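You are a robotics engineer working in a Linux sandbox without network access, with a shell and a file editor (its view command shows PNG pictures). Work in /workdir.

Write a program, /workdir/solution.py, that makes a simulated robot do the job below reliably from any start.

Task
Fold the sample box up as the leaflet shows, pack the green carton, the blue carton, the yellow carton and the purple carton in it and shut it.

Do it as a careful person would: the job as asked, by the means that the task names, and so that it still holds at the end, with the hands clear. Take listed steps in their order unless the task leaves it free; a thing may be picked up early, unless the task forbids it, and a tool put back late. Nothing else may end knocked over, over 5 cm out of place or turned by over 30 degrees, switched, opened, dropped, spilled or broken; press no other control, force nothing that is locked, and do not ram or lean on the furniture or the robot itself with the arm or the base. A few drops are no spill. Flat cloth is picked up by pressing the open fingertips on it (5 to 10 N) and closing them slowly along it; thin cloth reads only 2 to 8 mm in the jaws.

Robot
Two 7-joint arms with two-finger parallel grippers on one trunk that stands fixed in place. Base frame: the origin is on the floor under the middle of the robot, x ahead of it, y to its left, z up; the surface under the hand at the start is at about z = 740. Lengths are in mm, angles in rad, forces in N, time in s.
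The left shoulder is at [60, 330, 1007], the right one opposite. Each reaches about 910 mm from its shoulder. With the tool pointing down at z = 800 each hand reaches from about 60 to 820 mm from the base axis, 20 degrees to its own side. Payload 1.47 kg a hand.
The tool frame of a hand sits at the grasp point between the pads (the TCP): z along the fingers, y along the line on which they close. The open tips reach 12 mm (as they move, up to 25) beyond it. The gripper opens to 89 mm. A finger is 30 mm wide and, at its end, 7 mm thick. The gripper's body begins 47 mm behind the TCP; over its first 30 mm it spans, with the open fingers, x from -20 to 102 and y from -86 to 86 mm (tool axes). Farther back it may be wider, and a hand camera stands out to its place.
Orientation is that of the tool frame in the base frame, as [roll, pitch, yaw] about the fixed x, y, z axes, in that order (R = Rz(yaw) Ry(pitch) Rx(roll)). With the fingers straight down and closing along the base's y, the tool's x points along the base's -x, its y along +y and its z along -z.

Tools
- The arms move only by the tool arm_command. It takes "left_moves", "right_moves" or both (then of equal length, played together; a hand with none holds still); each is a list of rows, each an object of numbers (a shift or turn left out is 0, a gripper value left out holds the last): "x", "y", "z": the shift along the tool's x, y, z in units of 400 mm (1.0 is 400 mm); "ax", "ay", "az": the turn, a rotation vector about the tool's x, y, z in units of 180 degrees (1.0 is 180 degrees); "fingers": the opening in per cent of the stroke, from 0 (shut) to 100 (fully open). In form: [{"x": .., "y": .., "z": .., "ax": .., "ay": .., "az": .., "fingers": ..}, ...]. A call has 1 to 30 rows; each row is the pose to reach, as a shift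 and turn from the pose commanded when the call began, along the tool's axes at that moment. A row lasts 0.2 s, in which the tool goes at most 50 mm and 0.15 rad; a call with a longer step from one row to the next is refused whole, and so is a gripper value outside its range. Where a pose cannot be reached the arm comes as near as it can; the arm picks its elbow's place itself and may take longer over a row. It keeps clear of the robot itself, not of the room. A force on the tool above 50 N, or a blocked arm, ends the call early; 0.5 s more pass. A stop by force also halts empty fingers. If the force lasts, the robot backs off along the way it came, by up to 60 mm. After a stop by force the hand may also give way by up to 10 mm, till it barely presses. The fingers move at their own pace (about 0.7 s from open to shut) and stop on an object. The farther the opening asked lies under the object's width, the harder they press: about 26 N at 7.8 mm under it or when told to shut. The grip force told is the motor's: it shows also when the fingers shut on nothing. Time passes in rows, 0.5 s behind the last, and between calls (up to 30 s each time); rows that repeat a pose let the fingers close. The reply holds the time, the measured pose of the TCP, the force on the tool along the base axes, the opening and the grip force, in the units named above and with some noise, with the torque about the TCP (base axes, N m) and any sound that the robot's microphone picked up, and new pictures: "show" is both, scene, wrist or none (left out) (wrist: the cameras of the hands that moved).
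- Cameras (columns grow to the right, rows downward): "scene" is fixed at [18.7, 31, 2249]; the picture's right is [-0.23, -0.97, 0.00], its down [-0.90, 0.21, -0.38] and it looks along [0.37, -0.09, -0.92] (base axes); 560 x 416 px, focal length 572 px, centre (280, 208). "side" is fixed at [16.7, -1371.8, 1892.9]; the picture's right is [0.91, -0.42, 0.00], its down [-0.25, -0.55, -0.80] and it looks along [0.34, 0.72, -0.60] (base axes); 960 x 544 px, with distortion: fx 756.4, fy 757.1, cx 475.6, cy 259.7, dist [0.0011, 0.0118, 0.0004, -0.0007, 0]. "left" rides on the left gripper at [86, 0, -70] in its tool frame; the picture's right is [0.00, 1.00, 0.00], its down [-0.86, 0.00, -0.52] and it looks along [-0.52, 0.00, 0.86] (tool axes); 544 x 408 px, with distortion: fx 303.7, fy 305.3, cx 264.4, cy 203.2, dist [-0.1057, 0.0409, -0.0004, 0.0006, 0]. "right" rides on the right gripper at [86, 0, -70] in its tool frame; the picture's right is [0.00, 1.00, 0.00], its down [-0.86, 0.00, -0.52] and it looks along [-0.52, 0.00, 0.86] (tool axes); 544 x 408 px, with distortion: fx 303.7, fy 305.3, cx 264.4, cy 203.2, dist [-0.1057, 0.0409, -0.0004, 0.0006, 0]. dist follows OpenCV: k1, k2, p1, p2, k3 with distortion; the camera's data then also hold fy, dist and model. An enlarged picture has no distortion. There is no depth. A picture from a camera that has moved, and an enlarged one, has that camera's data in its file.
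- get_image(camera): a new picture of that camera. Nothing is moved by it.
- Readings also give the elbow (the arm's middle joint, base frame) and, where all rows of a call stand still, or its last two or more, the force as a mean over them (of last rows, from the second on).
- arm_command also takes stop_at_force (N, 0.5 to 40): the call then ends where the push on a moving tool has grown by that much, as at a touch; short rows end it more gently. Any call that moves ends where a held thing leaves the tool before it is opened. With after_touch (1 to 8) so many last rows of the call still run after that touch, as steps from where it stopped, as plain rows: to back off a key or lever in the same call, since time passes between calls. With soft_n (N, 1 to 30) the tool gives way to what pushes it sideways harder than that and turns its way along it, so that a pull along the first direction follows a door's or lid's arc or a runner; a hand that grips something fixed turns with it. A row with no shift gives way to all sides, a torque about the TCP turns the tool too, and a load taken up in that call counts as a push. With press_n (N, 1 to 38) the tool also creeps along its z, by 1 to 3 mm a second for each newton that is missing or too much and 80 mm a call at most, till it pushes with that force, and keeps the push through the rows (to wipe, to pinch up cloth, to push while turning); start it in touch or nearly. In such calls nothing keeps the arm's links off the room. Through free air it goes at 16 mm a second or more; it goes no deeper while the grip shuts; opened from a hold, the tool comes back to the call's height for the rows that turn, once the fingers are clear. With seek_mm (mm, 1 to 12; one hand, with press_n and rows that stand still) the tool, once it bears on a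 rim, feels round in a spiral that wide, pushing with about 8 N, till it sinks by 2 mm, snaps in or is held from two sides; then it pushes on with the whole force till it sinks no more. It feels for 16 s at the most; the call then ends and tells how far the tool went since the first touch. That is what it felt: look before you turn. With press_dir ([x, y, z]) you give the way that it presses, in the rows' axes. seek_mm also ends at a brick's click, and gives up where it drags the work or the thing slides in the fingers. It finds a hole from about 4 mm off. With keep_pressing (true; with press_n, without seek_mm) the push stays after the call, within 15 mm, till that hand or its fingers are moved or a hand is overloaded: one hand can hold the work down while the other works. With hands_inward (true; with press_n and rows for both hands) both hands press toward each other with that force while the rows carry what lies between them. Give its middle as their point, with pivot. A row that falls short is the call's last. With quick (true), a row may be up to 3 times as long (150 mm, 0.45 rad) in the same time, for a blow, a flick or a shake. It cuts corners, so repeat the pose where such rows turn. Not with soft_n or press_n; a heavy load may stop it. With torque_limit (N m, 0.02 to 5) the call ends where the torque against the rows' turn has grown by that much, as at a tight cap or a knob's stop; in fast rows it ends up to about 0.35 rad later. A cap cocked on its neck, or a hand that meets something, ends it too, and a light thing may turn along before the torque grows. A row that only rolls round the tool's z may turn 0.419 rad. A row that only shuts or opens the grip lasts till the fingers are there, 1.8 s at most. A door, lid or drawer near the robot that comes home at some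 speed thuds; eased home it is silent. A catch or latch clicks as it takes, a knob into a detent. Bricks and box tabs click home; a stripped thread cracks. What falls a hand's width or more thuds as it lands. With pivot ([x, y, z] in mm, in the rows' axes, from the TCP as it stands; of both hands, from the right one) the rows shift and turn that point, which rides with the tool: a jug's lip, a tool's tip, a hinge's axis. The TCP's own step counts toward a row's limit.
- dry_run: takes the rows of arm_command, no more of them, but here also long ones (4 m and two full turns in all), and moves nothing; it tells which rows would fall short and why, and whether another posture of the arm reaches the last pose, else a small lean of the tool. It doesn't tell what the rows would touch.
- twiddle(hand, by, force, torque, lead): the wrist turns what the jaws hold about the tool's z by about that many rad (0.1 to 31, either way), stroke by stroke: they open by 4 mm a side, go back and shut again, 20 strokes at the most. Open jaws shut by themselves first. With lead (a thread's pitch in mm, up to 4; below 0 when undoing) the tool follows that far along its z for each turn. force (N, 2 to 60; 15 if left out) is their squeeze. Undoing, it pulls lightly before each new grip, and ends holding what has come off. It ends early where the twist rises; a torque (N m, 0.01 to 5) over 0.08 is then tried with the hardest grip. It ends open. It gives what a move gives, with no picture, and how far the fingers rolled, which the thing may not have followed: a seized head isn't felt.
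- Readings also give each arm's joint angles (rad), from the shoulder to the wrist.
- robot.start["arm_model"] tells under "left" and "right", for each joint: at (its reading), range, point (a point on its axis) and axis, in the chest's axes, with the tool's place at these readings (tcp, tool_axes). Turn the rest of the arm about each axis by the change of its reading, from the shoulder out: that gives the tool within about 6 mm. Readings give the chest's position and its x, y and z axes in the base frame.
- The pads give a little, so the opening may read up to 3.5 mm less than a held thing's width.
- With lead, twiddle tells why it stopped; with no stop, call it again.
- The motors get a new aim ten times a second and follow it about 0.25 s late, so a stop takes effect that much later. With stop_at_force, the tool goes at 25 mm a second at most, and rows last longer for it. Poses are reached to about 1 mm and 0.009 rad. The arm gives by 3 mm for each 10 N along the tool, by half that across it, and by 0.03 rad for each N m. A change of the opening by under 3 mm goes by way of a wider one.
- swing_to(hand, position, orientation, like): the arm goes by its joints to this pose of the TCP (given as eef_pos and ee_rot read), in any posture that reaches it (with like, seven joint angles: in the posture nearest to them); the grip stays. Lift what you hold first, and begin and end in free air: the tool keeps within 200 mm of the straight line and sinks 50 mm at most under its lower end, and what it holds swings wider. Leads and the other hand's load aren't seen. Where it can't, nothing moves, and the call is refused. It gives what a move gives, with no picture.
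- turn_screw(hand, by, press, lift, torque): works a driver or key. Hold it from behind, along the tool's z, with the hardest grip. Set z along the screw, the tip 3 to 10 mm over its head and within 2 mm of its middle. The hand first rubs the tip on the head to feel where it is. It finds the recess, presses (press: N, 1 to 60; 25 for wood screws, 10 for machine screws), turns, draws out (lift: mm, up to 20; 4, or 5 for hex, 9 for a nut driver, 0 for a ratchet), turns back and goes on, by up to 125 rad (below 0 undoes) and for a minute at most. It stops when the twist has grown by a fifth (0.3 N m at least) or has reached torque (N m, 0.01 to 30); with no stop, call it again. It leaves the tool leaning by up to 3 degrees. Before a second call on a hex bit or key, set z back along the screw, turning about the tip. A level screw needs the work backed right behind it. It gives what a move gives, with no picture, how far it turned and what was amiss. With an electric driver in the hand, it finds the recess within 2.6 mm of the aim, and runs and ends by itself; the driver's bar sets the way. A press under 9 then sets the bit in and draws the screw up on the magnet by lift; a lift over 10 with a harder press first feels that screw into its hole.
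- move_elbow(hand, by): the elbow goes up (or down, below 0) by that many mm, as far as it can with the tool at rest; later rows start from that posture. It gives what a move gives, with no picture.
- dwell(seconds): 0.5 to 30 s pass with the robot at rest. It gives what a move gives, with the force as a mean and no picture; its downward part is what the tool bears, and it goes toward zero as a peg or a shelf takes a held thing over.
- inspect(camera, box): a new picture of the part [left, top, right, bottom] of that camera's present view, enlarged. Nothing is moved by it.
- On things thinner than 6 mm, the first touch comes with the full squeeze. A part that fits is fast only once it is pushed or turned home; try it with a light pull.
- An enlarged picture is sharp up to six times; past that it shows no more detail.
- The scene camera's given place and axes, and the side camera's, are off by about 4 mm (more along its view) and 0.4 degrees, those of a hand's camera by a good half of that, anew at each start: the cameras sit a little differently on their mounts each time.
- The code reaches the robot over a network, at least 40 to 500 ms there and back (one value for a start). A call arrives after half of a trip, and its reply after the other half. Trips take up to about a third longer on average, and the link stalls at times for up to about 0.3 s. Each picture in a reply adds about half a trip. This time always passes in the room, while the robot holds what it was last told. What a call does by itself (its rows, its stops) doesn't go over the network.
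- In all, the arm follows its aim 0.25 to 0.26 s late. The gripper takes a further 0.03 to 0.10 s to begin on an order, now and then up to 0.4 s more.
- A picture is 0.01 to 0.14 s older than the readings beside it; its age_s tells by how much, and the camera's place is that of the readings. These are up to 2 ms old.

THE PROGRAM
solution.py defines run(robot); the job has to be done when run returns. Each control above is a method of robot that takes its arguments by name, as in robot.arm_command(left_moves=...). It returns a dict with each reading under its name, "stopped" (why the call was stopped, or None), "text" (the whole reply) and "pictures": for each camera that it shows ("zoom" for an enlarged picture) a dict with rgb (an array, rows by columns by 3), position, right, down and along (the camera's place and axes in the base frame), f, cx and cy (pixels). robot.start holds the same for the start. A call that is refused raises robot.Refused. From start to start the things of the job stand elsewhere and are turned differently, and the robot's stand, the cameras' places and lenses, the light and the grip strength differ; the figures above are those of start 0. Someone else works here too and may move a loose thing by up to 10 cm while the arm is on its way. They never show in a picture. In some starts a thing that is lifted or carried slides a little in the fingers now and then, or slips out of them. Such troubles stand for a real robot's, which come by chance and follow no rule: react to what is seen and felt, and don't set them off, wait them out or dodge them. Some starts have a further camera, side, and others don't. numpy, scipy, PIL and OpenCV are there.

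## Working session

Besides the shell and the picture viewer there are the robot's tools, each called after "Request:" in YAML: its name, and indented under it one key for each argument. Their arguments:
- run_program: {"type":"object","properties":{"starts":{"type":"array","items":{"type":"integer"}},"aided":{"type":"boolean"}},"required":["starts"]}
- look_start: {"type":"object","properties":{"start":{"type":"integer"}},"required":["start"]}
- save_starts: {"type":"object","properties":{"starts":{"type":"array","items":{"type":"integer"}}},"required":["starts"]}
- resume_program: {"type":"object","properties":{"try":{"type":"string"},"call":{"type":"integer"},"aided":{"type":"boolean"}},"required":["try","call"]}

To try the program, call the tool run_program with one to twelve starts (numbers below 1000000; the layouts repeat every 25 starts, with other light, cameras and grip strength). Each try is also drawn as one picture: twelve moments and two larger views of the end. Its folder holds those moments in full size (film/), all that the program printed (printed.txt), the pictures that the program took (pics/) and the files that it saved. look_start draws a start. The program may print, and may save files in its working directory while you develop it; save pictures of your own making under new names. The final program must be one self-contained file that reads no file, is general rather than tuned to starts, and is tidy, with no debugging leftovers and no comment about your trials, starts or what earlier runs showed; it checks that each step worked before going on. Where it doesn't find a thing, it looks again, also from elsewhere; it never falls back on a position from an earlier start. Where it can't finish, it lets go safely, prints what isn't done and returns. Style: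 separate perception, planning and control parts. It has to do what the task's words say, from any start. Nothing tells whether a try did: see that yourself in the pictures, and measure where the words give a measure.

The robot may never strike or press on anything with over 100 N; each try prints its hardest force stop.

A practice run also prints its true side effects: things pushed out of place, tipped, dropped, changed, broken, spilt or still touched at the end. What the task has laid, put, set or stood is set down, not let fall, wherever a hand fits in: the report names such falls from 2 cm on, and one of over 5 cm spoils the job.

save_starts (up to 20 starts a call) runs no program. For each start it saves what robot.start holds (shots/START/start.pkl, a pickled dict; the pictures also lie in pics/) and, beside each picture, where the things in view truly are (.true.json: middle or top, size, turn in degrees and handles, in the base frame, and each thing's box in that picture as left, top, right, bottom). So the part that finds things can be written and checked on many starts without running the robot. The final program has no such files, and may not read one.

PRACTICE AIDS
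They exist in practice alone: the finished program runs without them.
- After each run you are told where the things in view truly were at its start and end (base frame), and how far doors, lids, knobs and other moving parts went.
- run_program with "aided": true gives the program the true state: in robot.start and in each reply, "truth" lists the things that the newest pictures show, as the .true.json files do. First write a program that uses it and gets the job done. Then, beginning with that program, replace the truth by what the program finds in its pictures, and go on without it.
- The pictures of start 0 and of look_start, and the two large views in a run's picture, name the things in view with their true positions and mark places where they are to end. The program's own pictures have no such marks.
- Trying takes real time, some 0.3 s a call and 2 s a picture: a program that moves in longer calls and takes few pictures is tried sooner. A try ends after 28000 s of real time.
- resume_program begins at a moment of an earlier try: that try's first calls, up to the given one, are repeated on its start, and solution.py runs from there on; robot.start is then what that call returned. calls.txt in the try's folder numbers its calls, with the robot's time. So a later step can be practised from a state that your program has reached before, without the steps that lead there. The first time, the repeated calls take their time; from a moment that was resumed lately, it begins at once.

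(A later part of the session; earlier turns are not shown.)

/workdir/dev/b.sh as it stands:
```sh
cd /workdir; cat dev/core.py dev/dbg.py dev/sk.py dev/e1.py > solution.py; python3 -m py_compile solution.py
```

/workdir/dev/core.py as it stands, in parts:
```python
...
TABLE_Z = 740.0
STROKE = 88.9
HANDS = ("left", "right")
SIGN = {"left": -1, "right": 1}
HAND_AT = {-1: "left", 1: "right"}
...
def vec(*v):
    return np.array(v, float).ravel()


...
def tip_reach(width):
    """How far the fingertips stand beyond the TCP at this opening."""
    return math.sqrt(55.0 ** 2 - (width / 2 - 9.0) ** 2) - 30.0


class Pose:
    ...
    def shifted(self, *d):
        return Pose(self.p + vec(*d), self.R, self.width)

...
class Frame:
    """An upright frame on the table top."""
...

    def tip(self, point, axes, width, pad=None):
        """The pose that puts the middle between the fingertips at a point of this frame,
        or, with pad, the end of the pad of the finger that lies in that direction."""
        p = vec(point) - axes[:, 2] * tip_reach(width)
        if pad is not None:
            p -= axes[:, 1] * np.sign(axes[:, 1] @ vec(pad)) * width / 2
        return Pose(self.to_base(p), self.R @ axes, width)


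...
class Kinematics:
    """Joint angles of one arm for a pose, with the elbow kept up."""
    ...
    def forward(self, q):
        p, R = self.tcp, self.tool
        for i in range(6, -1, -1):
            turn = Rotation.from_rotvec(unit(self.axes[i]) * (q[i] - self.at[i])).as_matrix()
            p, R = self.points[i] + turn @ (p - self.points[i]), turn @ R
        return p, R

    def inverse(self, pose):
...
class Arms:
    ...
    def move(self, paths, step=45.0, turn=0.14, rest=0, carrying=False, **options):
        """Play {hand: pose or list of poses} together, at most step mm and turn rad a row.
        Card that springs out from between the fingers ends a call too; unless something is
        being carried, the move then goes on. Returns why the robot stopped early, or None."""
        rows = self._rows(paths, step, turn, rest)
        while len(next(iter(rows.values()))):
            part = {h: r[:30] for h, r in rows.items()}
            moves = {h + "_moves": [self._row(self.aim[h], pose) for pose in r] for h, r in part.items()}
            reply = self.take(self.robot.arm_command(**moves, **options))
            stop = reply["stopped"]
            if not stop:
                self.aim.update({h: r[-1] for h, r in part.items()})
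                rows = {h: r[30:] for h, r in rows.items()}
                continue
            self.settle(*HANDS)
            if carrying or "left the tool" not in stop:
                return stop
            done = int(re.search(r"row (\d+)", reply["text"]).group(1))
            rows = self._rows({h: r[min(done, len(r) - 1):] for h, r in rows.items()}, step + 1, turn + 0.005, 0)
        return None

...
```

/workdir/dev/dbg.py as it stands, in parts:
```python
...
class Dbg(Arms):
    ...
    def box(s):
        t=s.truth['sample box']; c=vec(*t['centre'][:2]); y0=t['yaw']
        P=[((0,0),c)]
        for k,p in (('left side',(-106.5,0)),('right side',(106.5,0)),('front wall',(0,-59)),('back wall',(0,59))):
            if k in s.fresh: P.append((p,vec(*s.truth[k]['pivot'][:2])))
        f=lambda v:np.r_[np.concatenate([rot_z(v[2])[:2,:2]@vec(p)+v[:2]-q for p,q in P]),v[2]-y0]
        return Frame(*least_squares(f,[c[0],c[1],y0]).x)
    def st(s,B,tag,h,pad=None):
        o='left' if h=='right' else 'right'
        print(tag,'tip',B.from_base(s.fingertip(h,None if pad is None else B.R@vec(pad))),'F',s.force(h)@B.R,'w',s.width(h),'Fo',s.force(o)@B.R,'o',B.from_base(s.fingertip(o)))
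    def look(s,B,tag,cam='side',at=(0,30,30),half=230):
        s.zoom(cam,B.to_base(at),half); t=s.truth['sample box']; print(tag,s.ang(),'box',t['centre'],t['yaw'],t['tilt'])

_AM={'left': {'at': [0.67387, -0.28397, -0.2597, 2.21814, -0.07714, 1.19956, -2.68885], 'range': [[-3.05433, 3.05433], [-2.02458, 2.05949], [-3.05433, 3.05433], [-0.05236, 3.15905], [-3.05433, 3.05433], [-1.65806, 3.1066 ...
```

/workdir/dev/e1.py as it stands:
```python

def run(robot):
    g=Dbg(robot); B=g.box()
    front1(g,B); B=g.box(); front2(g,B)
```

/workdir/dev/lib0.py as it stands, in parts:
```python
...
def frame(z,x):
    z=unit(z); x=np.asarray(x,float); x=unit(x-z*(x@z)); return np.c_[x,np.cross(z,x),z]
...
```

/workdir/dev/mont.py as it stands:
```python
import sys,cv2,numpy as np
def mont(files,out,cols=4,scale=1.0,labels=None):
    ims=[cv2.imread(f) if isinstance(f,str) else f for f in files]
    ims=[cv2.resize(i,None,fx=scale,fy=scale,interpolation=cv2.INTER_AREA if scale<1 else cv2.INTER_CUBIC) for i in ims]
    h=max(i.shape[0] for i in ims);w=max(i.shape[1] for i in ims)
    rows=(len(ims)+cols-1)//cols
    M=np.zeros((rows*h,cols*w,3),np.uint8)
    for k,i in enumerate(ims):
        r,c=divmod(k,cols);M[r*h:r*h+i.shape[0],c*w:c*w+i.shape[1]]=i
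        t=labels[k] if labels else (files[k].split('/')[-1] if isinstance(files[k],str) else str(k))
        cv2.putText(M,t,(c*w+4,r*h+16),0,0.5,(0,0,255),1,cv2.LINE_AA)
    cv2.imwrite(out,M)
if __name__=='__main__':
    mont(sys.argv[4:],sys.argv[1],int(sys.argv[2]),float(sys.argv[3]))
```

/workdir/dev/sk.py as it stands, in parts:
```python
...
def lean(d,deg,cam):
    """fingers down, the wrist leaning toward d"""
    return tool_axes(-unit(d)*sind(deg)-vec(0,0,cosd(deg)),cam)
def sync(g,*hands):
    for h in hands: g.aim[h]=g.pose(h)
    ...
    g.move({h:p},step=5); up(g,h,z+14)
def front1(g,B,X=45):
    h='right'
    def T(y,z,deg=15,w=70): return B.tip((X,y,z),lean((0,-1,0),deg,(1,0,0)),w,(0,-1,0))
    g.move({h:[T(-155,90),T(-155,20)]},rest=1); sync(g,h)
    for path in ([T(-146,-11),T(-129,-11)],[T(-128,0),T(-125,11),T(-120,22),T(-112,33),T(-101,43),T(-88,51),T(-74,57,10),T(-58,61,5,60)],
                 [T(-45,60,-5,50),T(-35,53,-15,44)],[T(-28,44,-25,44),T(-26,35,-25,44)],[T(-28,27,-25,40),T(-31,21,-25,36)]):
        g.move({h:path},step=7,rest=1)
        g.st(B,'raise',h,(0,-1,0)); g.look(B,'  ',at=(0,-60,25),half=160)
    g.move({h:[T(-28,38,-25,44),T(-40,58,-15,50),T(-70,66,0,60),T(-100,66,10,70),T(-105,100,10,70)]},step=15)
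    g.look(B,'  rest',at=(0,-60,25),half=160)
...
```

Request:
resume_program:
  try: "019_start0"
  call: 68
  aided: true

```text
start 0: the program ran to its end; ended at 182 s after 29 calls; force stops 0; side effects: sb box is still touched; picture: runs/020_start0/film.png
truly, at the start (base frame, mm): sample box middle [542.0, 40.0, 742.0], turned 166.0 degrees; green carton middle [721.0, 269.0, 750.0], turned -174.0 degrees; sample box inside top [541.0, 38.0, 743.0], turned 166.0 degrees; blue carton middle [690.0, 185.0, 750.0], turned -108.0 degrees; yellow carton middle [402.0, -325.0, 750.0], turned 160.0 degrees; purple carton middle [534.0, -446.0, 750.0], turned 95.0 degrees; sample box lid flap middle [490.0, -169.0, 742.0], turned to -0.0 degrees (shut 90.0, open 0.0); sample box right lid wing middle [394.0, -78.0, 742.0], turned to 0.0 degrees (shut 90.0, open 0.0); sample box lid middle [506.0, -104.0, 742.0], turned to 0.0 degrees (shut 90.0, open 0.0); sample box back wall middle [523.0, -35.0, 742.0], turned to -0.0 degrees (shut 90.0, open 0.0); sample box right back ear middle [403.0, -4.0, 742.0], turned to 0.0 degrees (shut 90.0, open 0.0); sample box left lid wing middle [616.0, -134.0, 742.0], turned to 0.0 degrees (shut 90.0, open 0.0); sample box left back ear middle [643.0, -64.0, 742.0], turned to 0.0 degrees (shut 90.0, open 0.0); sample box right side middle [421.0, 70.0, 742.0], turned to -0.0 degrees (shut 90.0, open 0.0); sample box left side middle [662.0, 10.0, 742.0], turned to -0.0 degrees (shut 90.0, open 0.0); sample box front wall middle [560.0, 114.0, 742.0], turned to -0.0 degrees (shut 90.0, open 0.0)
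truly, at the end (base frame, mm): sample box middle [449.0, -21.0, 741.0], turned -89.0 degrees; green carton middle [721.0, 269.0, 750.0], turned -174.0 degrees; sample box inside top [451.0, -21.0, 743.0], turned -89.0 degrees; blue carton middle [690.0, 185.0, 750.0], turned -108.0 degrees; yellow carton middle [402.0, -325.0, 750.0], turned 160.0 degrees; purple carton middle [534.0, -446.0, 750.0], turned 95.0 degrees; sample box left back ear middle [502.0, 67.0, 759.0], turned to 93.5 degrees (shut 90.0, open 0.0); sample box left side middle [447.0, 86.0, 759.0], turned to 89.1 degrees (shut 90.0, open 0.0); sample box back wall middle [526.0, -19.0, 741.0], turned to 0.2 degrees (shut 90.0, open 0.0); sample box left front ear middle [393.0, 64.0, 759.0], turned to 91.4 degrees (shut 90.0, open 0.0); sample box inner wall middle [371.0, -22.0, 793.0], turned to 4.5 degrees (shut 90.0, open 0.0); sample box front wall middle [379.0, -22.0, 755.0], turned to 51.7 degrees (shut 90.0, open 0.0); sample box wall top middle [369.0, -22.0, 773.0], turned to 40.1 degrees (shut 90.0, open 0.0); sample box right front ear middle [396.0, -107.0, 759.0], turned to 90.7 degrees (shut 90.0, open 0.0); sample box right back ear middle [506.0, -106.0, 759.0], turned to 93.2 degrees (shut 90.0, open 0.0); sample box lid middle [598.0, -18.0, 742.0], turned to -0.1 degrees (shut 90.0, open 0.0)
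truly, parts that move: sample box lid flap turns from 90 (shut) to 0 (open) degrees: -0 at the start, -0 to -0 on the way, -0 at the end; sample box right lid wing turns from 90 (shut) to 0 (open) degrees: 0 at the start, 0 to 0 on the way, 0 at the end; sample box lid turns from 90 (shut) to 0 (open) degrees: 0 at the start, -0.1 to 0 on the way, -0.1 at the end; sample box back wall turns from 90 (shut) to 0 (open) degrees: -0 at the start, -0 to 0.3 on the way, 0.2 at the end; sample box right back ear turns from 90 (shut) to 0 (open) degrees: 0 at the start, -42 to 171.2 on the way, 93.2 at the end; sample box left lid wing turns from 90 (shut) to 0 (open) degrees: 0 at the start, 0 to 0 on the way, 0 at the end; sample box left back ear turns from 90 (shut) to 0 (open) degrees: 0 at the start, -41.7 to 171.2 on the way, 93.5 at the end; sample box right side turns from 90 (shut) to 0 (open) degrees: -0 at the start, -0 to 93.5 on the way, 89.1 at the end
-5.8 -0.4] w 71.3 Fo [-1.6 -2.4 23.5] o [-34.2  20.9   3.4]
   ! taken
   lbe=94 ls=88 rs=88 rfe=91 bw=0 lfe=91 rbe=93 fw=-0 wt=-0 iw=-0 box [448.0, -20.0, 741.0] -90.0 0
raise tip [ 45.6 -59.2  60.6] F [ 0.2 -2.9 -0.2] w 61.0 Fo [ 0.2  1.1 23.8] o [-34.   22.    3.3]
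   lbe=94 ls=88 rs=88 rfe=91 bw=0 lfe=91 rbe=93 fw=84 wt=6 iw=5 box [449.0, -21.0, 741.0] -89.0 0
raise tip [ 45.1 -37.6  54.8] F [ 0.9 -6.6  3.9] w 45.4 Fo [-0.1  1.6 22.3] o [-34.   22.2   3.3]
   lbe=94 ls=88 rs=88 rfe=114 bw=0 lfe=114 rbe=93 fw=92 wt=34 iw=11 box [449.0, -21.0, 741.0] -89.0 0
raise tip [ 44.8 -26.7  38.8] F [ 0.1 -3.7  4.6] w 45.4 Fo [ 0.5  0.5 24.9] o [-34.   22.2   3.2]
   lbe=94 ls=88 rs=88 rfe=113 bw=0 lfe=113 rbe=93 fw=92 wt=77 iw=10 box [449.0, -21.0, 741.0] -89.0 0
raise tip [ 44.4 -24.4  34.2] F [-0.8  3.7 19. ] w 38.0 Fo [-0.8  1.2 24.4] o [-34.   22.2   3.2]
   lbe=94 ls=88 rs=88 rfe=112 bw=0 lfe=112 rbe=93 fw=92 wt=79 iw=20 box [449.0, -21.0, 741.0] -89.0 0
  rest lbe=94 ls=89 rfe=91 bw=0 lfe=91 rbe=93 fw=52 wt=42 lid=-0 iw=6 box [449.0, -21.0, 741.0] -89.0 0
   ! right hand out of reach, approached as far as the arm can: row 2 (row 2: joint 3, 7 at its end (1 is at the shoulder); short by 4.0 mm and 0.017 rad)
roll tip [ 45.9 -40.7  96.2] F [ 0.9 -0.2 -0.8] w 44.7 Fo [-0.1  1.4 22.5] o [-34.   20.2   3.3]
   lbe=94 ls=89 rs=89 rfe=91 bw=0 lfe=91 rbe=93 fw=52 wt=42 iw=6 box [449.0, -21.0, 741.0] -89.0 0
roll tip [ 45.8 -26.9  76.7] F [0.9 0.5 1.5] w 37.8 Fo [ 1.   1.8 22.6] o [-34.   20.2   3.3]
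   lbe=94 ls=89 rs=89 rfe=91 bw=0 lfe=91 rbe=93 fw=60 wt=52 iw=8 box [449.0, -21.0, 741.0] -89.0 0
roll tip [ 45.5 -29.9  62.1] F [0.8 0.1 2.1] w 28.6 Fo [-0.3  0.8 22.3] o [-34.   20.2   3.3]
   lbe=94 ls=89 rs=89 rfe=91 bw=0 lfe=91 rbe=93 fw=66 wt=60 iw=8 box [449.0, -21.0, 741.0] -89.0 0
roll tip [ 45.6 -41.8  53.3] F [ 1.8 -1.2  2.3] w 17.3 Fo [-0.4  1.2 23.1] o [-34.   20.2   3.3]
   lbe=94 ls=89 rs=89 rfe=91 bw=0 lfe=91 rbe=93 fw=66 wt=61 iw=8 box [449.0, -21.0, 741.0] -89.0 0
roll tip [ 45.4 -46.3  53.5] F [ 1.6 -3.   5.7] w 13.3 Fo [ 0.1  1.3 22.7] o [-34.   20.2   3.3]
   lbe=94 ls=89 rs=89 rfe=91 bw=0 lfe=91 rbe=93 fw=62 wt=62 iw=7 box [449.0, -21.0, 741.0] -89.0 0
roll tip [ 45.6 -48.1  54.1] F [ 1.7 -4.3  9.7] w 10.7 Fo [ 0.9  0.7 22.9] o [-34.1  20.2   3.3]
   lbe=94 ls=89 rs=89 rfe=91 bw=0 lfe=91 rbe=93 fw=62 wt=61 iw=6 box [449.0, -21.0, 741.0] -89.0 0
  done lbe=94 ls=89 rfe=91 bw=0 lfe=91 rbe=93 fw=52 wt=40 lid=-0 iw=4 box [449.0, -21.0, 741.0] -89.0 0
```

```bash
cd /workdir; cd runs/020_start0/pics; f=$(ls *zoom.png | head -6); python3 /workdir/dev/mont.py /tmp/m.png 3 0.55 $f; head -3 ../printed.txt
```

```text
raise tip [  45.9 -132.5  -11.4] F [ 1.8 -5.8 -0.4] w 71.3 Fo [-1.6 -2.4 23.5] o [-34.2  20.9   3.4]
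   ! taken
   lbe=94 ls=88 rs=88 rfe=91 bw=0 lfe=91 rbe=93 fw=-0 wt=-0 iw=-0 box [448.0, -20.0, 741.0] -90.0 0
```

View /tmp/m.png

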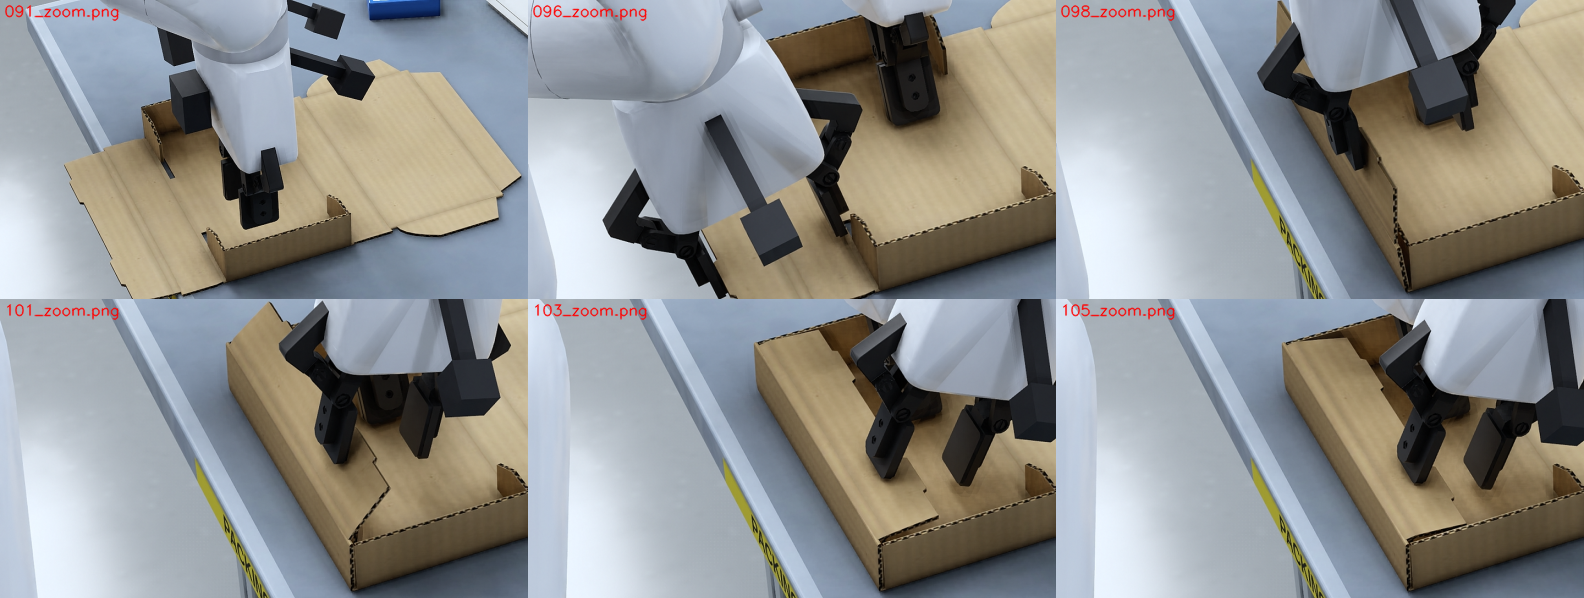

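```bash
cd /workdir
cat > dev/kin.py <<'EOF'
exec(open('/workdir/dev/core.py').read()); exec(open('/workdir/dev/dbg.py').read()); exec(open('/workdir/dev/sk.py').read())
np.set_printoptions(precision=2, suppress=True, linewidth=200)
K={h:Kinematics(_AM[h],vec(0,0,1007),np.eye(3)) for h in HANDS}
def ik(h,p):
    q=K[h].inverse(p); pp,R=K[h].forward(q); return q,round(np.linalg.norm(pp-p.p),1)
EOF
cat > /tmp/k.py <<'EOF'
exec(open('/workdir/dev/kin.py').read())
for x0 in (345,447,505):
  B=Frame(x0,0,-90)
  for cam in (1,-1):
    for y,z,deg in ((-135,-10,15),(-30,40,25),(-30,40,-25),(-55,13,0)):
        print(x0,cam,y,deg,*ik('right',B.tip((45,y,z),lean((0,-1,0),deg,(cam,0,0)),44)))
EOF
python3 /tmp/k.py; grep -n "joint" runs/020_start0/calls.txt | head -3
```

```text
345 1 -135 15 [-0.37 -0.2   1.62  2.86 -0.23  0.19  3.05] 1.1
345 1 -30 25 [-0.37 -0.27  1.36  2.77 -0.49  0.22  3.05] 0.6
345 1 -30 -25 [0.68 0.26 0.   2.22 0.32 1.03 2.04] 0.0
345 1 -55 0 [0.89 0.06 0.   2.63 0.   0.46 2.46] 0.0
345 -1 -135 15 [ 1.11  0.02  0.    2.8  -0.87  0.31  0.37] 0.0
345 -1 -30 25 [ 0.92 -0.04  0.    2.7  -1.05  0.4   0.31] 0.0
345 -1 -30 -25 [ 0.68  0.26  0.    2.22  0.32  1.03 -1.1 ] 0.0
345 -1 -55 0 [ 0.89  0.06  0.    2.63  0.    0.46 -0.68] 0.0
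447 1 -135 15 [ 1.44  0.16 -0.57  2.68 -0.62  0.19  3.05] 0.2
447 1 -30 25 [ 1.5   0.18 -0.8   2.53 -0.79  0.22  3.05] 0.3
447 1 -30 -25 [0.56 0.49 0.   1.87 0.24 1.17 1.99] 0.0
447 1 -55 0 [0.71 0.24 0.   2.37 0.   0.53 2.28] 0.0
447 -1 -135 15 [ 0.84  0.14  0.    2.65 -0.87  0.25  0.1 ] 0.0
447 -1 -30 25 [ 0.7   0.14  0.    2.5  -1.05  0.32  0.1 ] 0.0
447 -1 -30 -25 [ 0.56  0.49  0.    1.87  0.24  1.17 -1.15] 0.0
447 -1 -55 0 [ 0.71  0.24  0.    2.37  0.    0.53 -0.86] 0.0
505 1 -135 15 [ 0.74  0.23 -0.01  2.54 -0.78  0.24  3.05] 0.0
505 1 -30 25 [ 0.73  0.25 -0.12  2.37 -0.92  0.28  3.05] 0.1
505 1 -30 -25 [ 0.5   0.64 -0.    1.62  0.21  1.28  1.97] 0.0
505 1 -55 0 [ 0.63  0.35 -0.    2.19  0.    0.59  2.2 ] 0.0
505 -1 -135 15 [ 0.73  0.23  0.    2.54 -0.79  0.24 -0.08] 0.0
505 -1 -30 25 [ 0.61  0.25  0.    2.36 -0.98  0.3  -0.05] 0.0
505 -1 -30 -25 [ 0.5   0.64  0.    1.62  0.21  1.28 -1.17] 0.0
505 -1 -55 0 [ 0.63  0.35  0.    2.19  0.    0.59 -0.94] 0.0
```

```bash
cd /workdir
python3 - <<'EOF'
s=open('/workdir/dev/core.py').read()
s=s.replace("""            stop = reply["stopped"]
""","""            stop = reply["stopped"] or ("out of reach" if "out of reach" in reply["text"] else None)
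""")
s=s.replace('''    def tip(self, point, axes, width, pad=None):
        """The pose that puts the middle between the fingertips at a point of this frame,
        or, with pad, the end of the pad of the finger that lies in that direction."""
        p = vec(point) - axes[:, 2] * tip_reach(width)
        if pad is not None:
            p -= axes[:, 1] * np.sign(axes[:, 1] @ vec(pad)) * width / 2
''','''    def tip(self, point, axes, width, pad=None, corner=None):
        """The pose that puts the middle between the fingertips at a point of this frame. With pad it
        is the finger that lies in that direction, with corner the tip's corner in that direction."""
        p = vec(point) - axes[:, 2] * tip_reach(width)
        if pad is not None:
            p -= axes[:, 1] * np.sign(axes[:, 1] @ vec(pad)) * width / 2
        if corner is not None:
            p -= axes[:, 0] * np.sign(axes[:, 0] @ vec(corner)) * FINGER_WIDTH / 2
''').replace("STROKE = 88.9\n","STROKE = 88.9\nFINGER_WIDTH = 30.0\n")
open('/workdir/dev/core.py','w').write(s)
s=open('/workdir/dev/sk.py').read()
s=s[:s.index("def front1(")]+'''def front1(g,B,X=58):
    h='right'
    def T(y,z,deg=15): return B.tip((X,y,z),lean((0,-1,0),deg,(0,1,0)),0,corner=(0,1,0))
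    g.move({h:[T(-155,90),T(-155,20)]},rest=1); sync(g,h)
    for path in ([T(-146,-18),T(-131,-18)],[T(-129,-4),T(-126,9),T(-121,20),T(-113,31),T(-102,41),T(-88,49),T(-74,55,10),T(-58,59,5)],
                 [T(-45,58,0),T(-35,51,0)],[T(-29,43,0),T(-27,37,0)]):
        g.move({h:path},step=7,rest=1)
        g.st(B,'raise',h); g.look(B,'  ',at=(0,-60,25),half=160)
    g.move({h:[T(-30,50,0),T(-45,66,0),T(-75,72,0),T(-90,100,0)]},step=15)
    g.look(B,'  rest',at=(0,-60,25),half=160)
def front2(g,B,X=45):
    h='right'
    def T(y,z,w=50,deg=28): return B.tip((X,y,z),lean((0,-1,0),deg,(-1,0,0)),w,(0,1,0))
    g.move({h:[T(-100,110),T(-100,60)]},rest=1); sync(g,h)
    for path in ([T(-75,62),T(-58,61),T(-44,55)],[T(-34,47),T(-29,38,37)],[T(-30,30,33,25),T(-33,23,29,20)],[T(-38,17,23,15),T(-44,14,17,10)],[T(-50,13,10,5)],[T(-55,13,0,0)]):
        g.move({h:path},step=6,rest=1)
        g.st(B,'roll',h,(0,1,0)); g.look(B,'  ',at=(0,-60,25),half=160)
    g.move({h:[T(-45,13,22,0),T(-45,70,22,0)]},step=15)
    g.look(B,'  done',at=(0,-50,20),half=160)
'''
open('/workdir/dev/sk.py','w').write(s)
EOF
sh dev/b.sh
```

```text
(no output)
```

Request:
resume_program:
  try: "019_start0"
  call: 68
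  aided: true

```text
start 0: the program ran to its end; ended at 180 s after 27 calls; force stops 0; side effects: sb box is still touched; picture: runs/021_start0/film.png
truly, at the start (base frame, mm): sample box middle [542.0, 40.0, 742.0], turned 166.0 degrees; green carton middle [721.0, 269.0, 750.0], turned -174.0 degrees; sample box inside top [541.0, 38.0, 743.0], turned 166.0 degrees; blue carton middle [690.0, 185.0, 750.0], turned -108.0 degrees; yellow carton middle [402.0, -325.0, 750.0], turned 160.0 degrees; purple carton middle [534.0, -446.0, 750.0], turned 95.0 degrees; sample box lid flap middle [490.0, -169.0, 742.0], turned to -0.0 degrees (shut 90.0, open 0.0); sample box right lid wing middle [394.0, -78.0, 742.0], turned to 0.0 degrees (shut 90.0, open 0.0); sample box lid middle [506.0, -104.0, 742.0], turned to 0.0 degrees (shut 90.0, open 0.0); sample box back wall middle [523.0, -35.0, 742.0], turned to -0.0 degrees (shut 90.0, open 0.0); sample box right back ear middle [403.0, -4.0, 742.0], turned to 0.0 degrees (shut 90.0, open 0.0); sample box left lid wing middle [616.0, -134.0, 742.0], turned to 0.0 degrees (shut 90.0, open 0.0); sample box left back ear middle [643.0, -64.0, 742.0], turned to 0.0 degrees (shut 90.0, open 0.0); sample box right side middle [421.0, 70.0, 742.0], turned to -0.0 degrees (shut 90.0, open 0.0); sample box left side middle [662.0, 10.0, 742.0], turned to -0.0 degrees (shut 90.0, open 0.0); sample box front wall middle [560.0, 114.0, 742.0], turned to -0.0 degrees (shut 90.0, open 0.0)
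truly, at the end (base frame, mm): sample box middle [449.0, -21.0, 741.0], turned -89.0 degrees; green carton middle [721.0, 269.0, 750.0], turned -174.0 degrees; sample box inside top [450.0, -21.0, 743.0], turned -89.0 degrees; blue carton middle [690.0, 185.0, 750.0], turned -108.0 degrees; yellow carton middle [402.0, -325.0, 750.0], turned 160.0 degrees; purple carton middle [534.0, -446.0, 750.0], turned 95.0 degrees; sample box left back ear middle [502.0, 67.0, 759.0], turned to 93.5 degrees (shut 90.0, open 0.0); sample box left side middle [447.0, 86.0, 759.0], turned to 90.4 degrees (shut 90.0, open 0.0); sample box inner wall middle [382.0, -22.0, 787.0], turned to 27.9 degrees (shut 90.0, open 0.0); sample box back wall middle [526.0, -19.0, 741.0], turned to 0.2 degrees (shut 90.0, open 0.0); sample box wall top middle [369.0, -22.0, 772.0], turned to 56.0 degrees (shut 90.0, open 0.0); sample box right front ear middle [394.0, -107.0, 759.0], turned to 88.9 degrees (shut 90.0, open 0.0); sample box left front ear middle [391.0, 64.0, 759.0], turned to 88.9 degrees (shut 90.0, open 0.0); sample box front wall middle [379.0, -22.0, 755.0], turned to 51.8 degrees (shut 90.0, open 0.0); sample box right side middle [451.0, -127.0, 759.0], turned to 90.4 degrees (shut 90.0, open 0.0); sample box right back ear middle [505.0, -106.0, 759.0], turned to 93.2 degrees (shut 90.0, open 0.0)
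truly, parts that move: sample box lid flap turns from 90 (shut) to 0 (open) degrees: -0 at the start, -0 to -0 on the way, -0 at the end; sample box right lid wing turns from 90 (shut) to 0 (open) degrees: 0 at the start, 0 to 0 on the way, 0 at the end; sample box lid turns from 90 (shut) to 0 (open) degrees: 0 at the start, -0.1 to 0 on the way, -0.1 at the end; sample box back wall turns from 90 (shut) to 0 (open) degrees: -0 at the start, -0 to 0.2 on the way, 0.2 at the end; sample box right back ear turns from 90 (shut) to 0 (open) degrees: 0 at the start, 0 to 93.3 on the way, 93.2 at the end; sample box left lid wing turns from 90 (shut) to 0 (open) degrees: 0 at the start, 0 to 0 on the way, 0 at the end; sample box left back ear turns from 90 (shut) to 0 (open) degrees: 0 at the start, 0 to 93.5 on the way, 93.5 at the end; sample box right side turns from 90 (shut) to 0 (open) degrees: -0 at the start, -0 to 90.4 on the way, 90.4 at the end
raise tip [  58.2 -146.3  -22.2] F [ 0.6 -3.9 -0.5] w 0.0 Fo [-1.6 -1.6 25.3] o [-34.4  20.3   3.2]
   ! taken
   lbe=94 ls=88 rfe=91 bw=0 lfe=91 rbe=93 fw=-0 wt=-0 lid=-0 iw=-1 box [447.0, -20.0, 741.0] -90.0 0
raise tip [ 58.  -72.3  57.5] F [-0.4 -2.5 -0.7] w 0.0 Fo [-0.9 -1.1 23.5] o [-34.2  20.7   3.1]
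   lbe=94 ls=88 rs=88 rfe=91 bw=0 lfe=91 rbe=93 fw=89 wt=5 iw=4 box [448.0, -20.0, 741.0] -89.0 0
raise tip [ 57.8 -51.6  51.5] F [ 0.9 -7.2  3.8] w 0.0 Fo [ 0.1  1.1 22.5] o [-34.2  22.4   3.4]
   lbe=94 ls=88 rs=88 rfe=116 bw=0 lfe=116 rbe=93 fw=92 wt=43 iw=11 box [449.0, -21.0, 741.0] -89.0 0
raise tip [ 57.1 -39.8  39.3] F [ 0.1 -2.6  6.9] w 0.0 Fo [-0.4  1.1 24.4] o [-34.2  22.4   3.3]
   lbe=94 ls=88 rs=88 rfe=112 bw=0 lfe=112 rbe=93 fw=92 wt=78 iw=10 box [450.0, -21.0, 741.0] -89.0 0
  rest lbe=94 ls=88 rfe=91 bw=0 lfe=91 rbe=93 fw=51 wt=38 lid=-0 iw=2 box [450.0, -21.0, 741.0] -89.0 0
roll tip [ 45.  -44.1  55.1] F [-0.7 -0.6  1.4] w 50.5 Fo [ 0.5  0.4 25. ] o [-34.2  20.    3.3]
   lbe=94 ls=88 rs=88 rfe=91 bw=0 lfe=91 rbe=93 fw=84 wt=54 iw=3 box [450.0, -21.0, 741.0] -89.0 0
roll tip [ 44.8 -29.   39. ] F [ 2.7 -2.3  4.1] w 37.0 Fo [-0.8  0.1 25.7] o [-34.2  20.    3.3]
   lbe=94 ls=88 rs=88 rfe=90 bw=0 lfe=91 rbe=93 fw=91 wt=80 iw=9 box [450.0, -21.0, 741.0] -89.0 0
roll tip [ 44.4 -31.8  26.4] F [ 1.4 -2.5  6.7] w 30.7 Fo [-1.1  1.  24. ] o [-34.2  20.    3.3]
   lbe=94 ls=90 rs=90 rfe=90 bw=0 lfe=90 rbe=93 fw=91 wt=98 iw=17 box [450.0, -20.0, 741.0] -89.0 0
roll tip [ 44.3 -41.6  18.2] F [3.3 0.2 9.1] w 19.4 Fo [-0.9  0.  25. ] o [-34.2  20.1   3.3]
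   lbe=94 ls=90 rs=90 rfe=90 bw=0 lfe=90 rbe=93 fw=90 wt=98 iw=52 box [450.0, -20.0, 741.0] -89.0 0
roll tip [ 43.9 -42.4  17.8] F [1.7 0.3 9.7] w 18.3 Fo [-1.   0.9 24. ] o [-34.3  20.1   3.3]
   lbe=94 ls=90 rs=90 rfe=90 bw=0 lfe=90 rbe=93 fw=90 wt=98 iw=54 box [450.0, -20.0, 741.0] -89.0 0
roll tip [ 43.9 -42.8  17.8] F [ 0.6 -0.4 10.1] w 18.3 Fo [-0.8  1.1 25.4] o [-34.3  20.1   3.3]
   lbe=94 ls=90 rs=90 rfe=90 bw=0 lfe=90 rbe=93 fw=90 wt=98 iw=54 box [450.0, -20.0, 741.0] -89.0 0
  done lbe=94 ls=90 rs=90 rfe=89 bw=0 lfe=89 rbe=93 fw=52 wt=56 iw=28 box [449.0, -21.0, 741.0] -89.0 0
```

```bash
cd /workdir
sed -n '68,84p' runs/021_start0/calls.txt | tr '\n' ';'
python3 - <<'EOF'
s=open('/workdir/dev/sk.py').read()
s=s[:s.index("def front2(")]+'''def front2(g,B,X=50):
    h='right'
    def T(y,z,w=50,deg=28): return B.tip((X,y,z),lean((0,-1,0),deg,(-1,0,0)),w,(0,1,0))
    g.move({h:[T(-100,110),T(-100,62)]},rest=1); sync(g,h)
    for path in ([T(-75,66),T(-56,66),T(-40,60),T(-29,50),T(-24,38,43,22)],[T(-24,29,39,14),T(-26,21,35,6),T(-31,13,30,0)],[T(-36,8,25,0)],[T(-42,10,18,0)],[T(-48,13,12,0)],[T(-55.5,15,0,0)],[T(-55.5,8,0,0)]):
        g.move({h:path},step=5,rest=2)
        g.st(B,'roll',h,(0,1,0)); g.look(B,'  ',at=(0,-60,25),half=160)
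    g.move({h:[T(-45,10,22,0),T(-45,70,22,0)]},step=15)
    g.look(B,'  done',at=(0,-50,20),half=160)
'''
open('/workdir/dev/sk.py','w').write(s)
EOF
cat > dev/e1.py <<'EOF'

def run(robot):
    g=Dbg(robot); B=g.box()
    front2(g,B)
EOF
sh dev/b.sh
```

```text
68 145.5 s inspect;69 147.7 s arm_command;70 150.4 s arm_command;71 150.5 s get_image;72 150.8 s inspect;73 155.9 s arm_command;74 156.1 s inspect;75 158.1 s arm_command;76 158.2 s inspect;77 159.8 s arm_command;78 159.9 s inspect;79 162.5 s arm_command;80 162.7 s inspect;81 166.4 s arm_command;82 169.3 s arm_command;83 169.4 s inspect;84 171.4 s arm_command;
```

Request:
resume_program:
  try: "021_start0"
  call: 80
  aided: true

```text
start 0: the program ran to its end; ended at 186 s after 19 calls; force stops 0; side effects: sb box is still touched; picture: runs/022_start0/film.png
truly, at the start (base frame, mm): sample box middle [542.0, 40.0, 742.0], turned 166.0 degrees; green carton middle [721.0, 269.0, 750.0], turned -174.0 degrees; sample box inside top [541.0, 38.0, 743.0], turned 166.0 degrees; blue carton middle [690.0, 185.0, 750.0], turned -108.0 degrees; yellow carton middle [402.0, -325.0, 750.0], turned 160.0 degrees; purple carton middle [534.0, -446.0, 750.0], turned 95.0 degrees; sample box lid flap middle [490.0, -169.0, 742.0], turned to -0.0 degrees (shut 90.0, open 0.0); sample box right lid wing middle [394.0, -78.0, 742.0], turned to 0.0 degrees (shut 90.0, open 0.0); sample box lid middle [506.0, -104.0, 742.0], turned to 0.0 degrees (shut 90.0, open 0.0); sample box back wall middle [523.0, -35.0, 742.0], turned to -0.0 degrees (shut 90.0, open 0.0); sample box right back ear middle [403.0, -4.0, 742.0], turned to 0.0 degrees (shut 90.0, open 0.0); sample box left lid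 wing middle [616.0, -134.0, 742.0], turned to 0.0 degrees (shut 90.0, open 0.0); sample box left back ear middle [643.0, -64.0, 742.0], turned to 0.0 degrees (shut 90.0, open 0.0); sample box right side middle [421.0, 70.0, 742.0], turned to -0.0 degrees (shut 90.0, open 0.0); sample box left side middle [662.0, 10.0, 742.0], turned to -0.0 degrees (shut 90.0, open 0.0); sample box front wall middle [560.0, 114.0, 742.0], turned to -0.0 degrees (shut 90.0, open 0.0)
truly, at the end (base frame, mm): sample box middle [447.0, -22.0, 741.0], turned -89.0 degrees; green carton middle [721.0, 269.0, 750.0], turned -174.0 degrees; sample box inside top [449.0, -22.0, 743.0], turned -89.0 degrees; blue carton middle [690.0, 185.0, 750.0], turned -108.0 degrees; yellow carton middle [402.0, -325.0, 750.0], turned 160.0 degrees; purple carton middle [534.0, -446.0, 750.0], turned 95.0 degrees; sample box left back ear middle [500.0, 65.0, 759.0], turned to 93.5 degrees (shut 90.0, open 0.0); sample box left side middle [445.0, 85.0, 759.0], turned to 90.2 degrees (shut 90.0, open 0.0); sample box inner wall middle [382.0, -23.0, 786.0], turned to 34.8 degrees (shut 90.0, open 0.0); sample box back wall middle [524.0, -21.0, 741.0], turned to 0.2 degrees (shut 90.0, open 0.0); sample box right front ear middle [392.0, -108.0, 759.0], turned to 88.9 degrees (shut 90.0, open 0.0); sample box wall top middle [367.0, -23.0, 772.0], turned to 55.9 degrees (shut 90.0, open 0.0); sample box front wall middle [377.0, -23.0, 755.0], turned to 52.0 degrees (shut 90.0, open 0.0); sample box right side middle [448.0, -128.0, 759.0], turned to 90.1 degrees (shut 90.0, open 0.0); sample box right back ear middle [503.0, -107.0, 759.0], turned to 93.2 degrees (shut 90.0, open 0.0); sample box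 lid middle [595.0, -20.0, 742.0], turned to -0.2 degrees (shut 90.0, open 0.0)
truly, parts that move: sample box lid flap turns from 90 (shut) to 0 (open) degrees: -0 at the start, -0 to -0 on the way, -0 at the end; sample box right lid wing turns from 90 (shut) to 0 (open) degrees: 0 at the start, 0 to 0 on the way, 0 at the end; sample box lid turns from 90 (shut) to 0 (open) degrees: 0 at the start, -0.2 to 0 on the way, -0.2 at the end; sample box back wall turns from 90 (shut) to 0 (open) degrees: -0 at the start, -0 to 0.3 on the way, 0.2 at the end; sample box right back ear turns from 90 (shut) to 0 (open) degrees: 0 at the start, 0 to 93.3 on the way, 93.2 at the end; sample box left lid wing turns from 90 (shut) to 0 (open) degrees: 0 at the start, 0 to 0 on the way, 0 at the end; sample box left back ear turns from 90 (shut) to 0 (open) degrees: 0 at the start, 0 to 93.5 on the way, 93.5 at the end; sample box right side turns from 90 (shut) to 0 (open) degrees: -0 at the start, -0 to 90.1 on the way, 90.1 at the end
roll tip [ 49.7 -23.   38.8] F [-0.2 -0.9  2.7] w 43.9 Fo [ 0.2  1.2 25.8] o [-34.1  20.2   3.3]
   ! taken
   lbe=94 ls=88 bw=0 lfe=91 iw=9 fw=91 wt=80 rfe=90 rbe=93 rs=88 box [450.0, -20.0, 741.0] -89.0 0
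   ! stopped in row 8 (right hand): the held thing left the tool; the commanded pose is now the measured one
roll tip [ 48.6 -29.5  14.4] F [-0.4  0.4  5.8] w 30.9 Fo [ 0.   0.  25.8] o [-34.1  20.2   3.3]
   lbe=94 ls=90 bw=0 lfe=90 iw=36 fw=91 wt=98 rfe=90 rbe=93 rs=90 box [450.0, -20.0, 741.0] -89.0 0
roll tip [ 48.4 -35.1  10.6] F [ 0.5 -0.9  9. ] w 25.4 Fo [-0.4  0.6 25.6] o [-34.1  20.2   3.3]
   lbe=94 ls=90 bw=0 lfe=90 iw=48 fw=91 wt=98 rfe=90 rbe=93 rs=90 box [450.0, -20.0, 741.0] -89.0 0
roll tip [ 48.6 -38.9   9.6] F [-2.3  1.5  3.1] w 22.0 Fo [ 0.   0.7 24.7] o [-34.1  20.2   3.3]
   lbe=94 ls=90 bw=0 lfe=89 iw=57 fw=89 wt=98 rfe=89 rbe=93 rs=90 box [450.0, -21.0, 741.0] -89.0 0
roll tip [ 49.2 -41.7  10. ] F [-3.1  5.4  0.1] w 20.7 Fo [ 1.4 -0.1 23.8] o [-33.3  19.1   3.1]
   lbe=94 ls=90 bw=0 lfe=89 iw=61 fw=88 wt=96 rfe=89 rbe=93 rs=90 box [448.0, -21.0, 741.0] -89.0 0
roll tip [ 49.4 -43.4  10.1] F [-2.9  5.  -3. ] w 20.4 Fo [ 0.6 -1.8 24.4] o [-33.   18.1   3.2]
   lbe=94 ls=90 bw=0 lfe=89 iw=64 fw=88 wt=94 rfe=89 rbe=93 rs=90 box [447.0, -22.0, 742.0] -89.0 0
roll tip [ 49.6 -43.6   9.9] F [2.5 0.4 7.8] w 20.4 Fo [ 0.9 -1.8 24.8] o [-32.9  17.9   3.2]
   lbe=94 ls=90 bw=0 lfe=89 iw=65 fw=88 wt=93 rfe=89 rbe=93 rs=90 box [447.0, -22.0, 741.0] -89.0 0
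  done lbe=94 ls=90 bw=0 lfe=89 iw=35 fw=52 wt=56 rfe=89 rbe=93 rs=90 box [447.0, -22.0, 741.0] -89.0 0
```

```bash
cd /workdir
python3 - <<'EOF'
s=open('/workdir/dev/sk.py').read()
s=s[:s.index("def front2(")]+'''def front2(g,B,X=50):
    h='right'
    def T(y,z,w=50,deg=28): return B.tip((X,y,z),lean((0,-1,0),deg,(-1,0,0)),w,(0,1,0))
    g.move({'left':g.aim['left'].shifted(B.R@vec(-1,3,0))},step=1,rest=4,press_n=36,press_dir=(-g.aim['left'].R[2]).tolist(),keep_pressing=True)
    g.move({h:[T(-100,110),T(-100,62)]},rest=1); sync(g,h)
    for path in ([T(-75,66),T(-56,66),T(-40,60),T(-29,50),T(-24,38,46,22),T(-24,29,44,10),T(-26,20,44,-2),T(-30,11,42,-15),T(-35,5,38,-15)],[T(-58,9,0,-15)],[T(-62,10,0,-15)],[T(-66,11,0,-15)],[T(-70,12,0,-15)],[T(-56,9,0,0)]):
        g.move({h:path},step=5,rest=2)
        g.st(B,'roll',h,(0,1,0)); print(g.reading['right_grip_force']); g.look(B,'  ',at=(0,-60,25),half=160)
    g.move({h:[T(-45,10,22,0),T(-45,70,22,0)]},step=15)
    g.look(B,'  done',at=(0,-50,20),half=160)
'''
open('/workdir/dev/sk.py','w').write(s)
EOF
sh dev/b.sh
```

```text
(no output)
```

Request:
resume_program:
  try: "021_start0"
  call: 80
  aided: true

```text
start 0: the program ran to its end; ended at 186 s after 17 calls; force stops 0; side effects: sb box is still touched; picture: runs/023_start0/film.png
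truly, at the start (base frame, mm): sample box middle [542.0, 40.0, 742.0], turned 166.0 degrees; green carton middle [721.0, 269.0, 750.0], turned -174.0 degrees; sample box inside top [541.0, 38.0, 743.0], turned 166.0 degrees; blue carton middle [690.0, 185.0, 750.0], turned -108.0 degrees; yellow carton middle [402.0, -325.0, 750.0], turned 160.0 degrees; purple carton middle [534.0, -446.0, 750.0], turned 95.0 degrees; sample box lid flap middle [490.0, -169.0, 742.0], turned to -0.0 degrees (shut 90.0, open 0.0); sample box right lid wing middle [394.0, -78.0, 742.0], turned to 0.0 degrees (shut 90.0, open 0.0); sample box lid middle [506.0, -104.0, 742.0], turned to 0.0 degrees (shut 90.0, open 0.0); sample box back wall middle [523.0, -35.0, 742.0], turned to -0.0 degrees (shut 90.0, open 0.0); sample box right back ear middle [403.0, -4.0, 742.0], turned to 0.0 degrees (shut 90.0, open 0.0); sample box left lid wing middle [616.0, -134.0, 742.0], turned to 0.0 degrees (shut 90.0, open 0.0); sample box left back ear middle [643.0, -64.0, 742.0], turned to 0.0 degrees (shut 90.0, open 0.0); sample box right side middle [421.0, 70.0, 742.0], turned to -0.0 degrees (shut 90.0, open 0.0); sample box left side middle [662.0, 10.0, 742.0], turned to -0.0 degrees (shut 90.0, open 0.0); sample box front wall middle [560.0, 114.0, 742.0], turned to -0.0 degrees (shut 90.0, open 0.0)
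truly, at the end (base frame, mm): sample box middle [450.0, -21.0, 741.0], turned -89.0 degrees; green carton middle [721.0, 269.0, 750.0], turned -174.0 degrees; sample box inside top [451.0, -21.0, 743.0], turned -89.0 degrees; blue carton middle [690.0, 185.0, 750.0], turned -108.0 degrees; yellow carton middle [402.0, -325.0, 750.0], turned 160.0 degrees; purple carton middle [534.0, -446.0, 750.0], turned 95.0 degrees; sample box left back ear middle [503.0, 66.0, 759.0], turned to 93.5 degrees (shut 90.0, open 0.0); sample box left side middle [448.0, 86.0, 759.0], turned to 90.3 degrees (shut 90.0, open 0.0); sample box back wall middle [526.0, -20.0, 741.0], turned to 0.3 degrees (shut 90.0, open 0.0); sample box wall top middle [394.0, -22.0, 777.0], turned to 75.0 degrees (shut 90.0, open 0.0); sample box right front ear middle [395.0, -107.0, 759.0], turned to 89.4 degrees (shut 90.0, open 0.0); sample box inner wall middle [397.0, -21.0, 761.0], turned to 103.5 degrees (shut 90.0, open 0.0); sample box front wall middle [390.0, -22.0, 759.0], turned to 89.4 degrees (shut 90.0, open 0.0); sample box right side middle [451.0, -127.0, 759.0], turned to 90.3 degrees (shut 90.0, open 0.0); sample box right back ear middle [505.0, -106.0, 759.0], turned to 93.2 degrees (shut 90.0, open 0.0); sample box lid middle [598.0, -18.0, 742.0], turned to -0.1 degrees (shut 90.0, open 0.0)
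truly, parts that move: sample box lid flap turns from 90 (shut) to 0 (open) degrees: -0 at the start, -0 to -0 on the way, -0 at the end; sample box right lid wing turns from 90 (shut) to 0 (open) degrees: 0 at the start, 0 to 0 on the way, 0 at the end; sample box lid turns from 90 (shut) to 0 (open) degrees: 0 at the start, -0.1 to 0 on the way, -0.1 at the end; sample box back wall turns from 90 (shut) to 0 (open) degrees: -0 at the start, -0 to 0.3 on the way, 0.3 at the end; sample box right back ear turns from 90 (shut) to 0 (open) degrees: 0 at the start, 0 to 93.2 on the way, 93.2 at the end; sample box left lid wing turns from 90 (shut) to 0 (open) degrees: 0 at the start, 0 to 0 on the way, 0 at the end; sample box left back ear turns from 90 (shut) to 0 (open) degrees: 0 at the start, 0 to 93.5 on the way, 93.5 at the end; sample box right side turns from 90 (shut) to 0 (open) degrees: -0 at the start, -0 to 90.3 on the way, 90.3 at the end
roll tip [ 48.9 -29.3   8.3] F [-0.   4.   6.9] w 40.1 Fo [-1.9 -6.1 36.1] o [-33.8  20.6   2.9]
2.4
   ! taken
   lbe=94 ls=90 bw=0 lfe=90 iw=47 fw=91 wt=98 rfe=90 rbe=93 rs=90 box [450.0, -21.0, 741.0] -89.0 0
roll tip [ 48.9 -39.2  12.9] F [ 3.4  3.9 13.3] w 25.4 Fo [-1.7 -5.6 36.5] o [-33.8  20.6   2.9]
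25.9
   lbe=94 ls=90 bw=0 lfe=90 iw=56 fw=91 wt=96 rfe=90 rbe=93 rs=90 box [450.0, -21.0, 741.0] -89.0 0
roll tip [ 48.8 -40.7  13.6] F [1.6 7.7 9.7] w 24.2 Fo [-2.3 -5.9 37. ] o [-33.8  20.6   2.9]
25.8
   lbe=94 ls=90 bw=0 lfe=90 iw=63 fw=90 wt=92 rfe=90 rbe=93 rs=90 box [450.0, -21.0, 741.0] -89.0 0
roll tip [ 48.9 -45.1  14.7] F [2.2 9.7 9. ] w 20.6 Fo [-2.2 -6.2 37.5] o [-33.8  20.5   2.8]
25.1
   lbe=94 ls=90 bw=0 lfe=90 iw=92 fw=90 wt=74 rfe=90 rbe=93 rs=90 box [450.0, -21.0, 741.0] -89.0 0
roll tip [ 48.9 -52.2  16.1] F [ 0.1 14.1  6.3] w 12.8 Fo [-1.9 -6.5 36.2] o [-33.7  20.3   2.9]
25.7
   lbe=94 ls=90 bw=0 lfe=90 iw=110 fw=90 wt=70 rfe=90 rbe=93 rs=90 box [449.0, -21.0, 741.0] -89.0 0
roll tip [ 48.7 -51.9  15.8] F [ 4.6 -6.5 20. ] w 9.6 Fo [-2.9 -5.  36.4] o [-33.6  20.4   2.9]
26.3
   lbe=94 ls=90 bw=0 lfe=90 iw=109 fw=90 wt=71 rfe=90 rbe=93 rs=90 box [449.0, -21.0, 741.0] -89.0 0
  done lbe=94 ls=90 bw=0 lfe=89 iw=104 fw=89 wt=75 rfe=89 rbe=93 rs=90 box [450.0, -21.0, 741.0] -89.0 0
```

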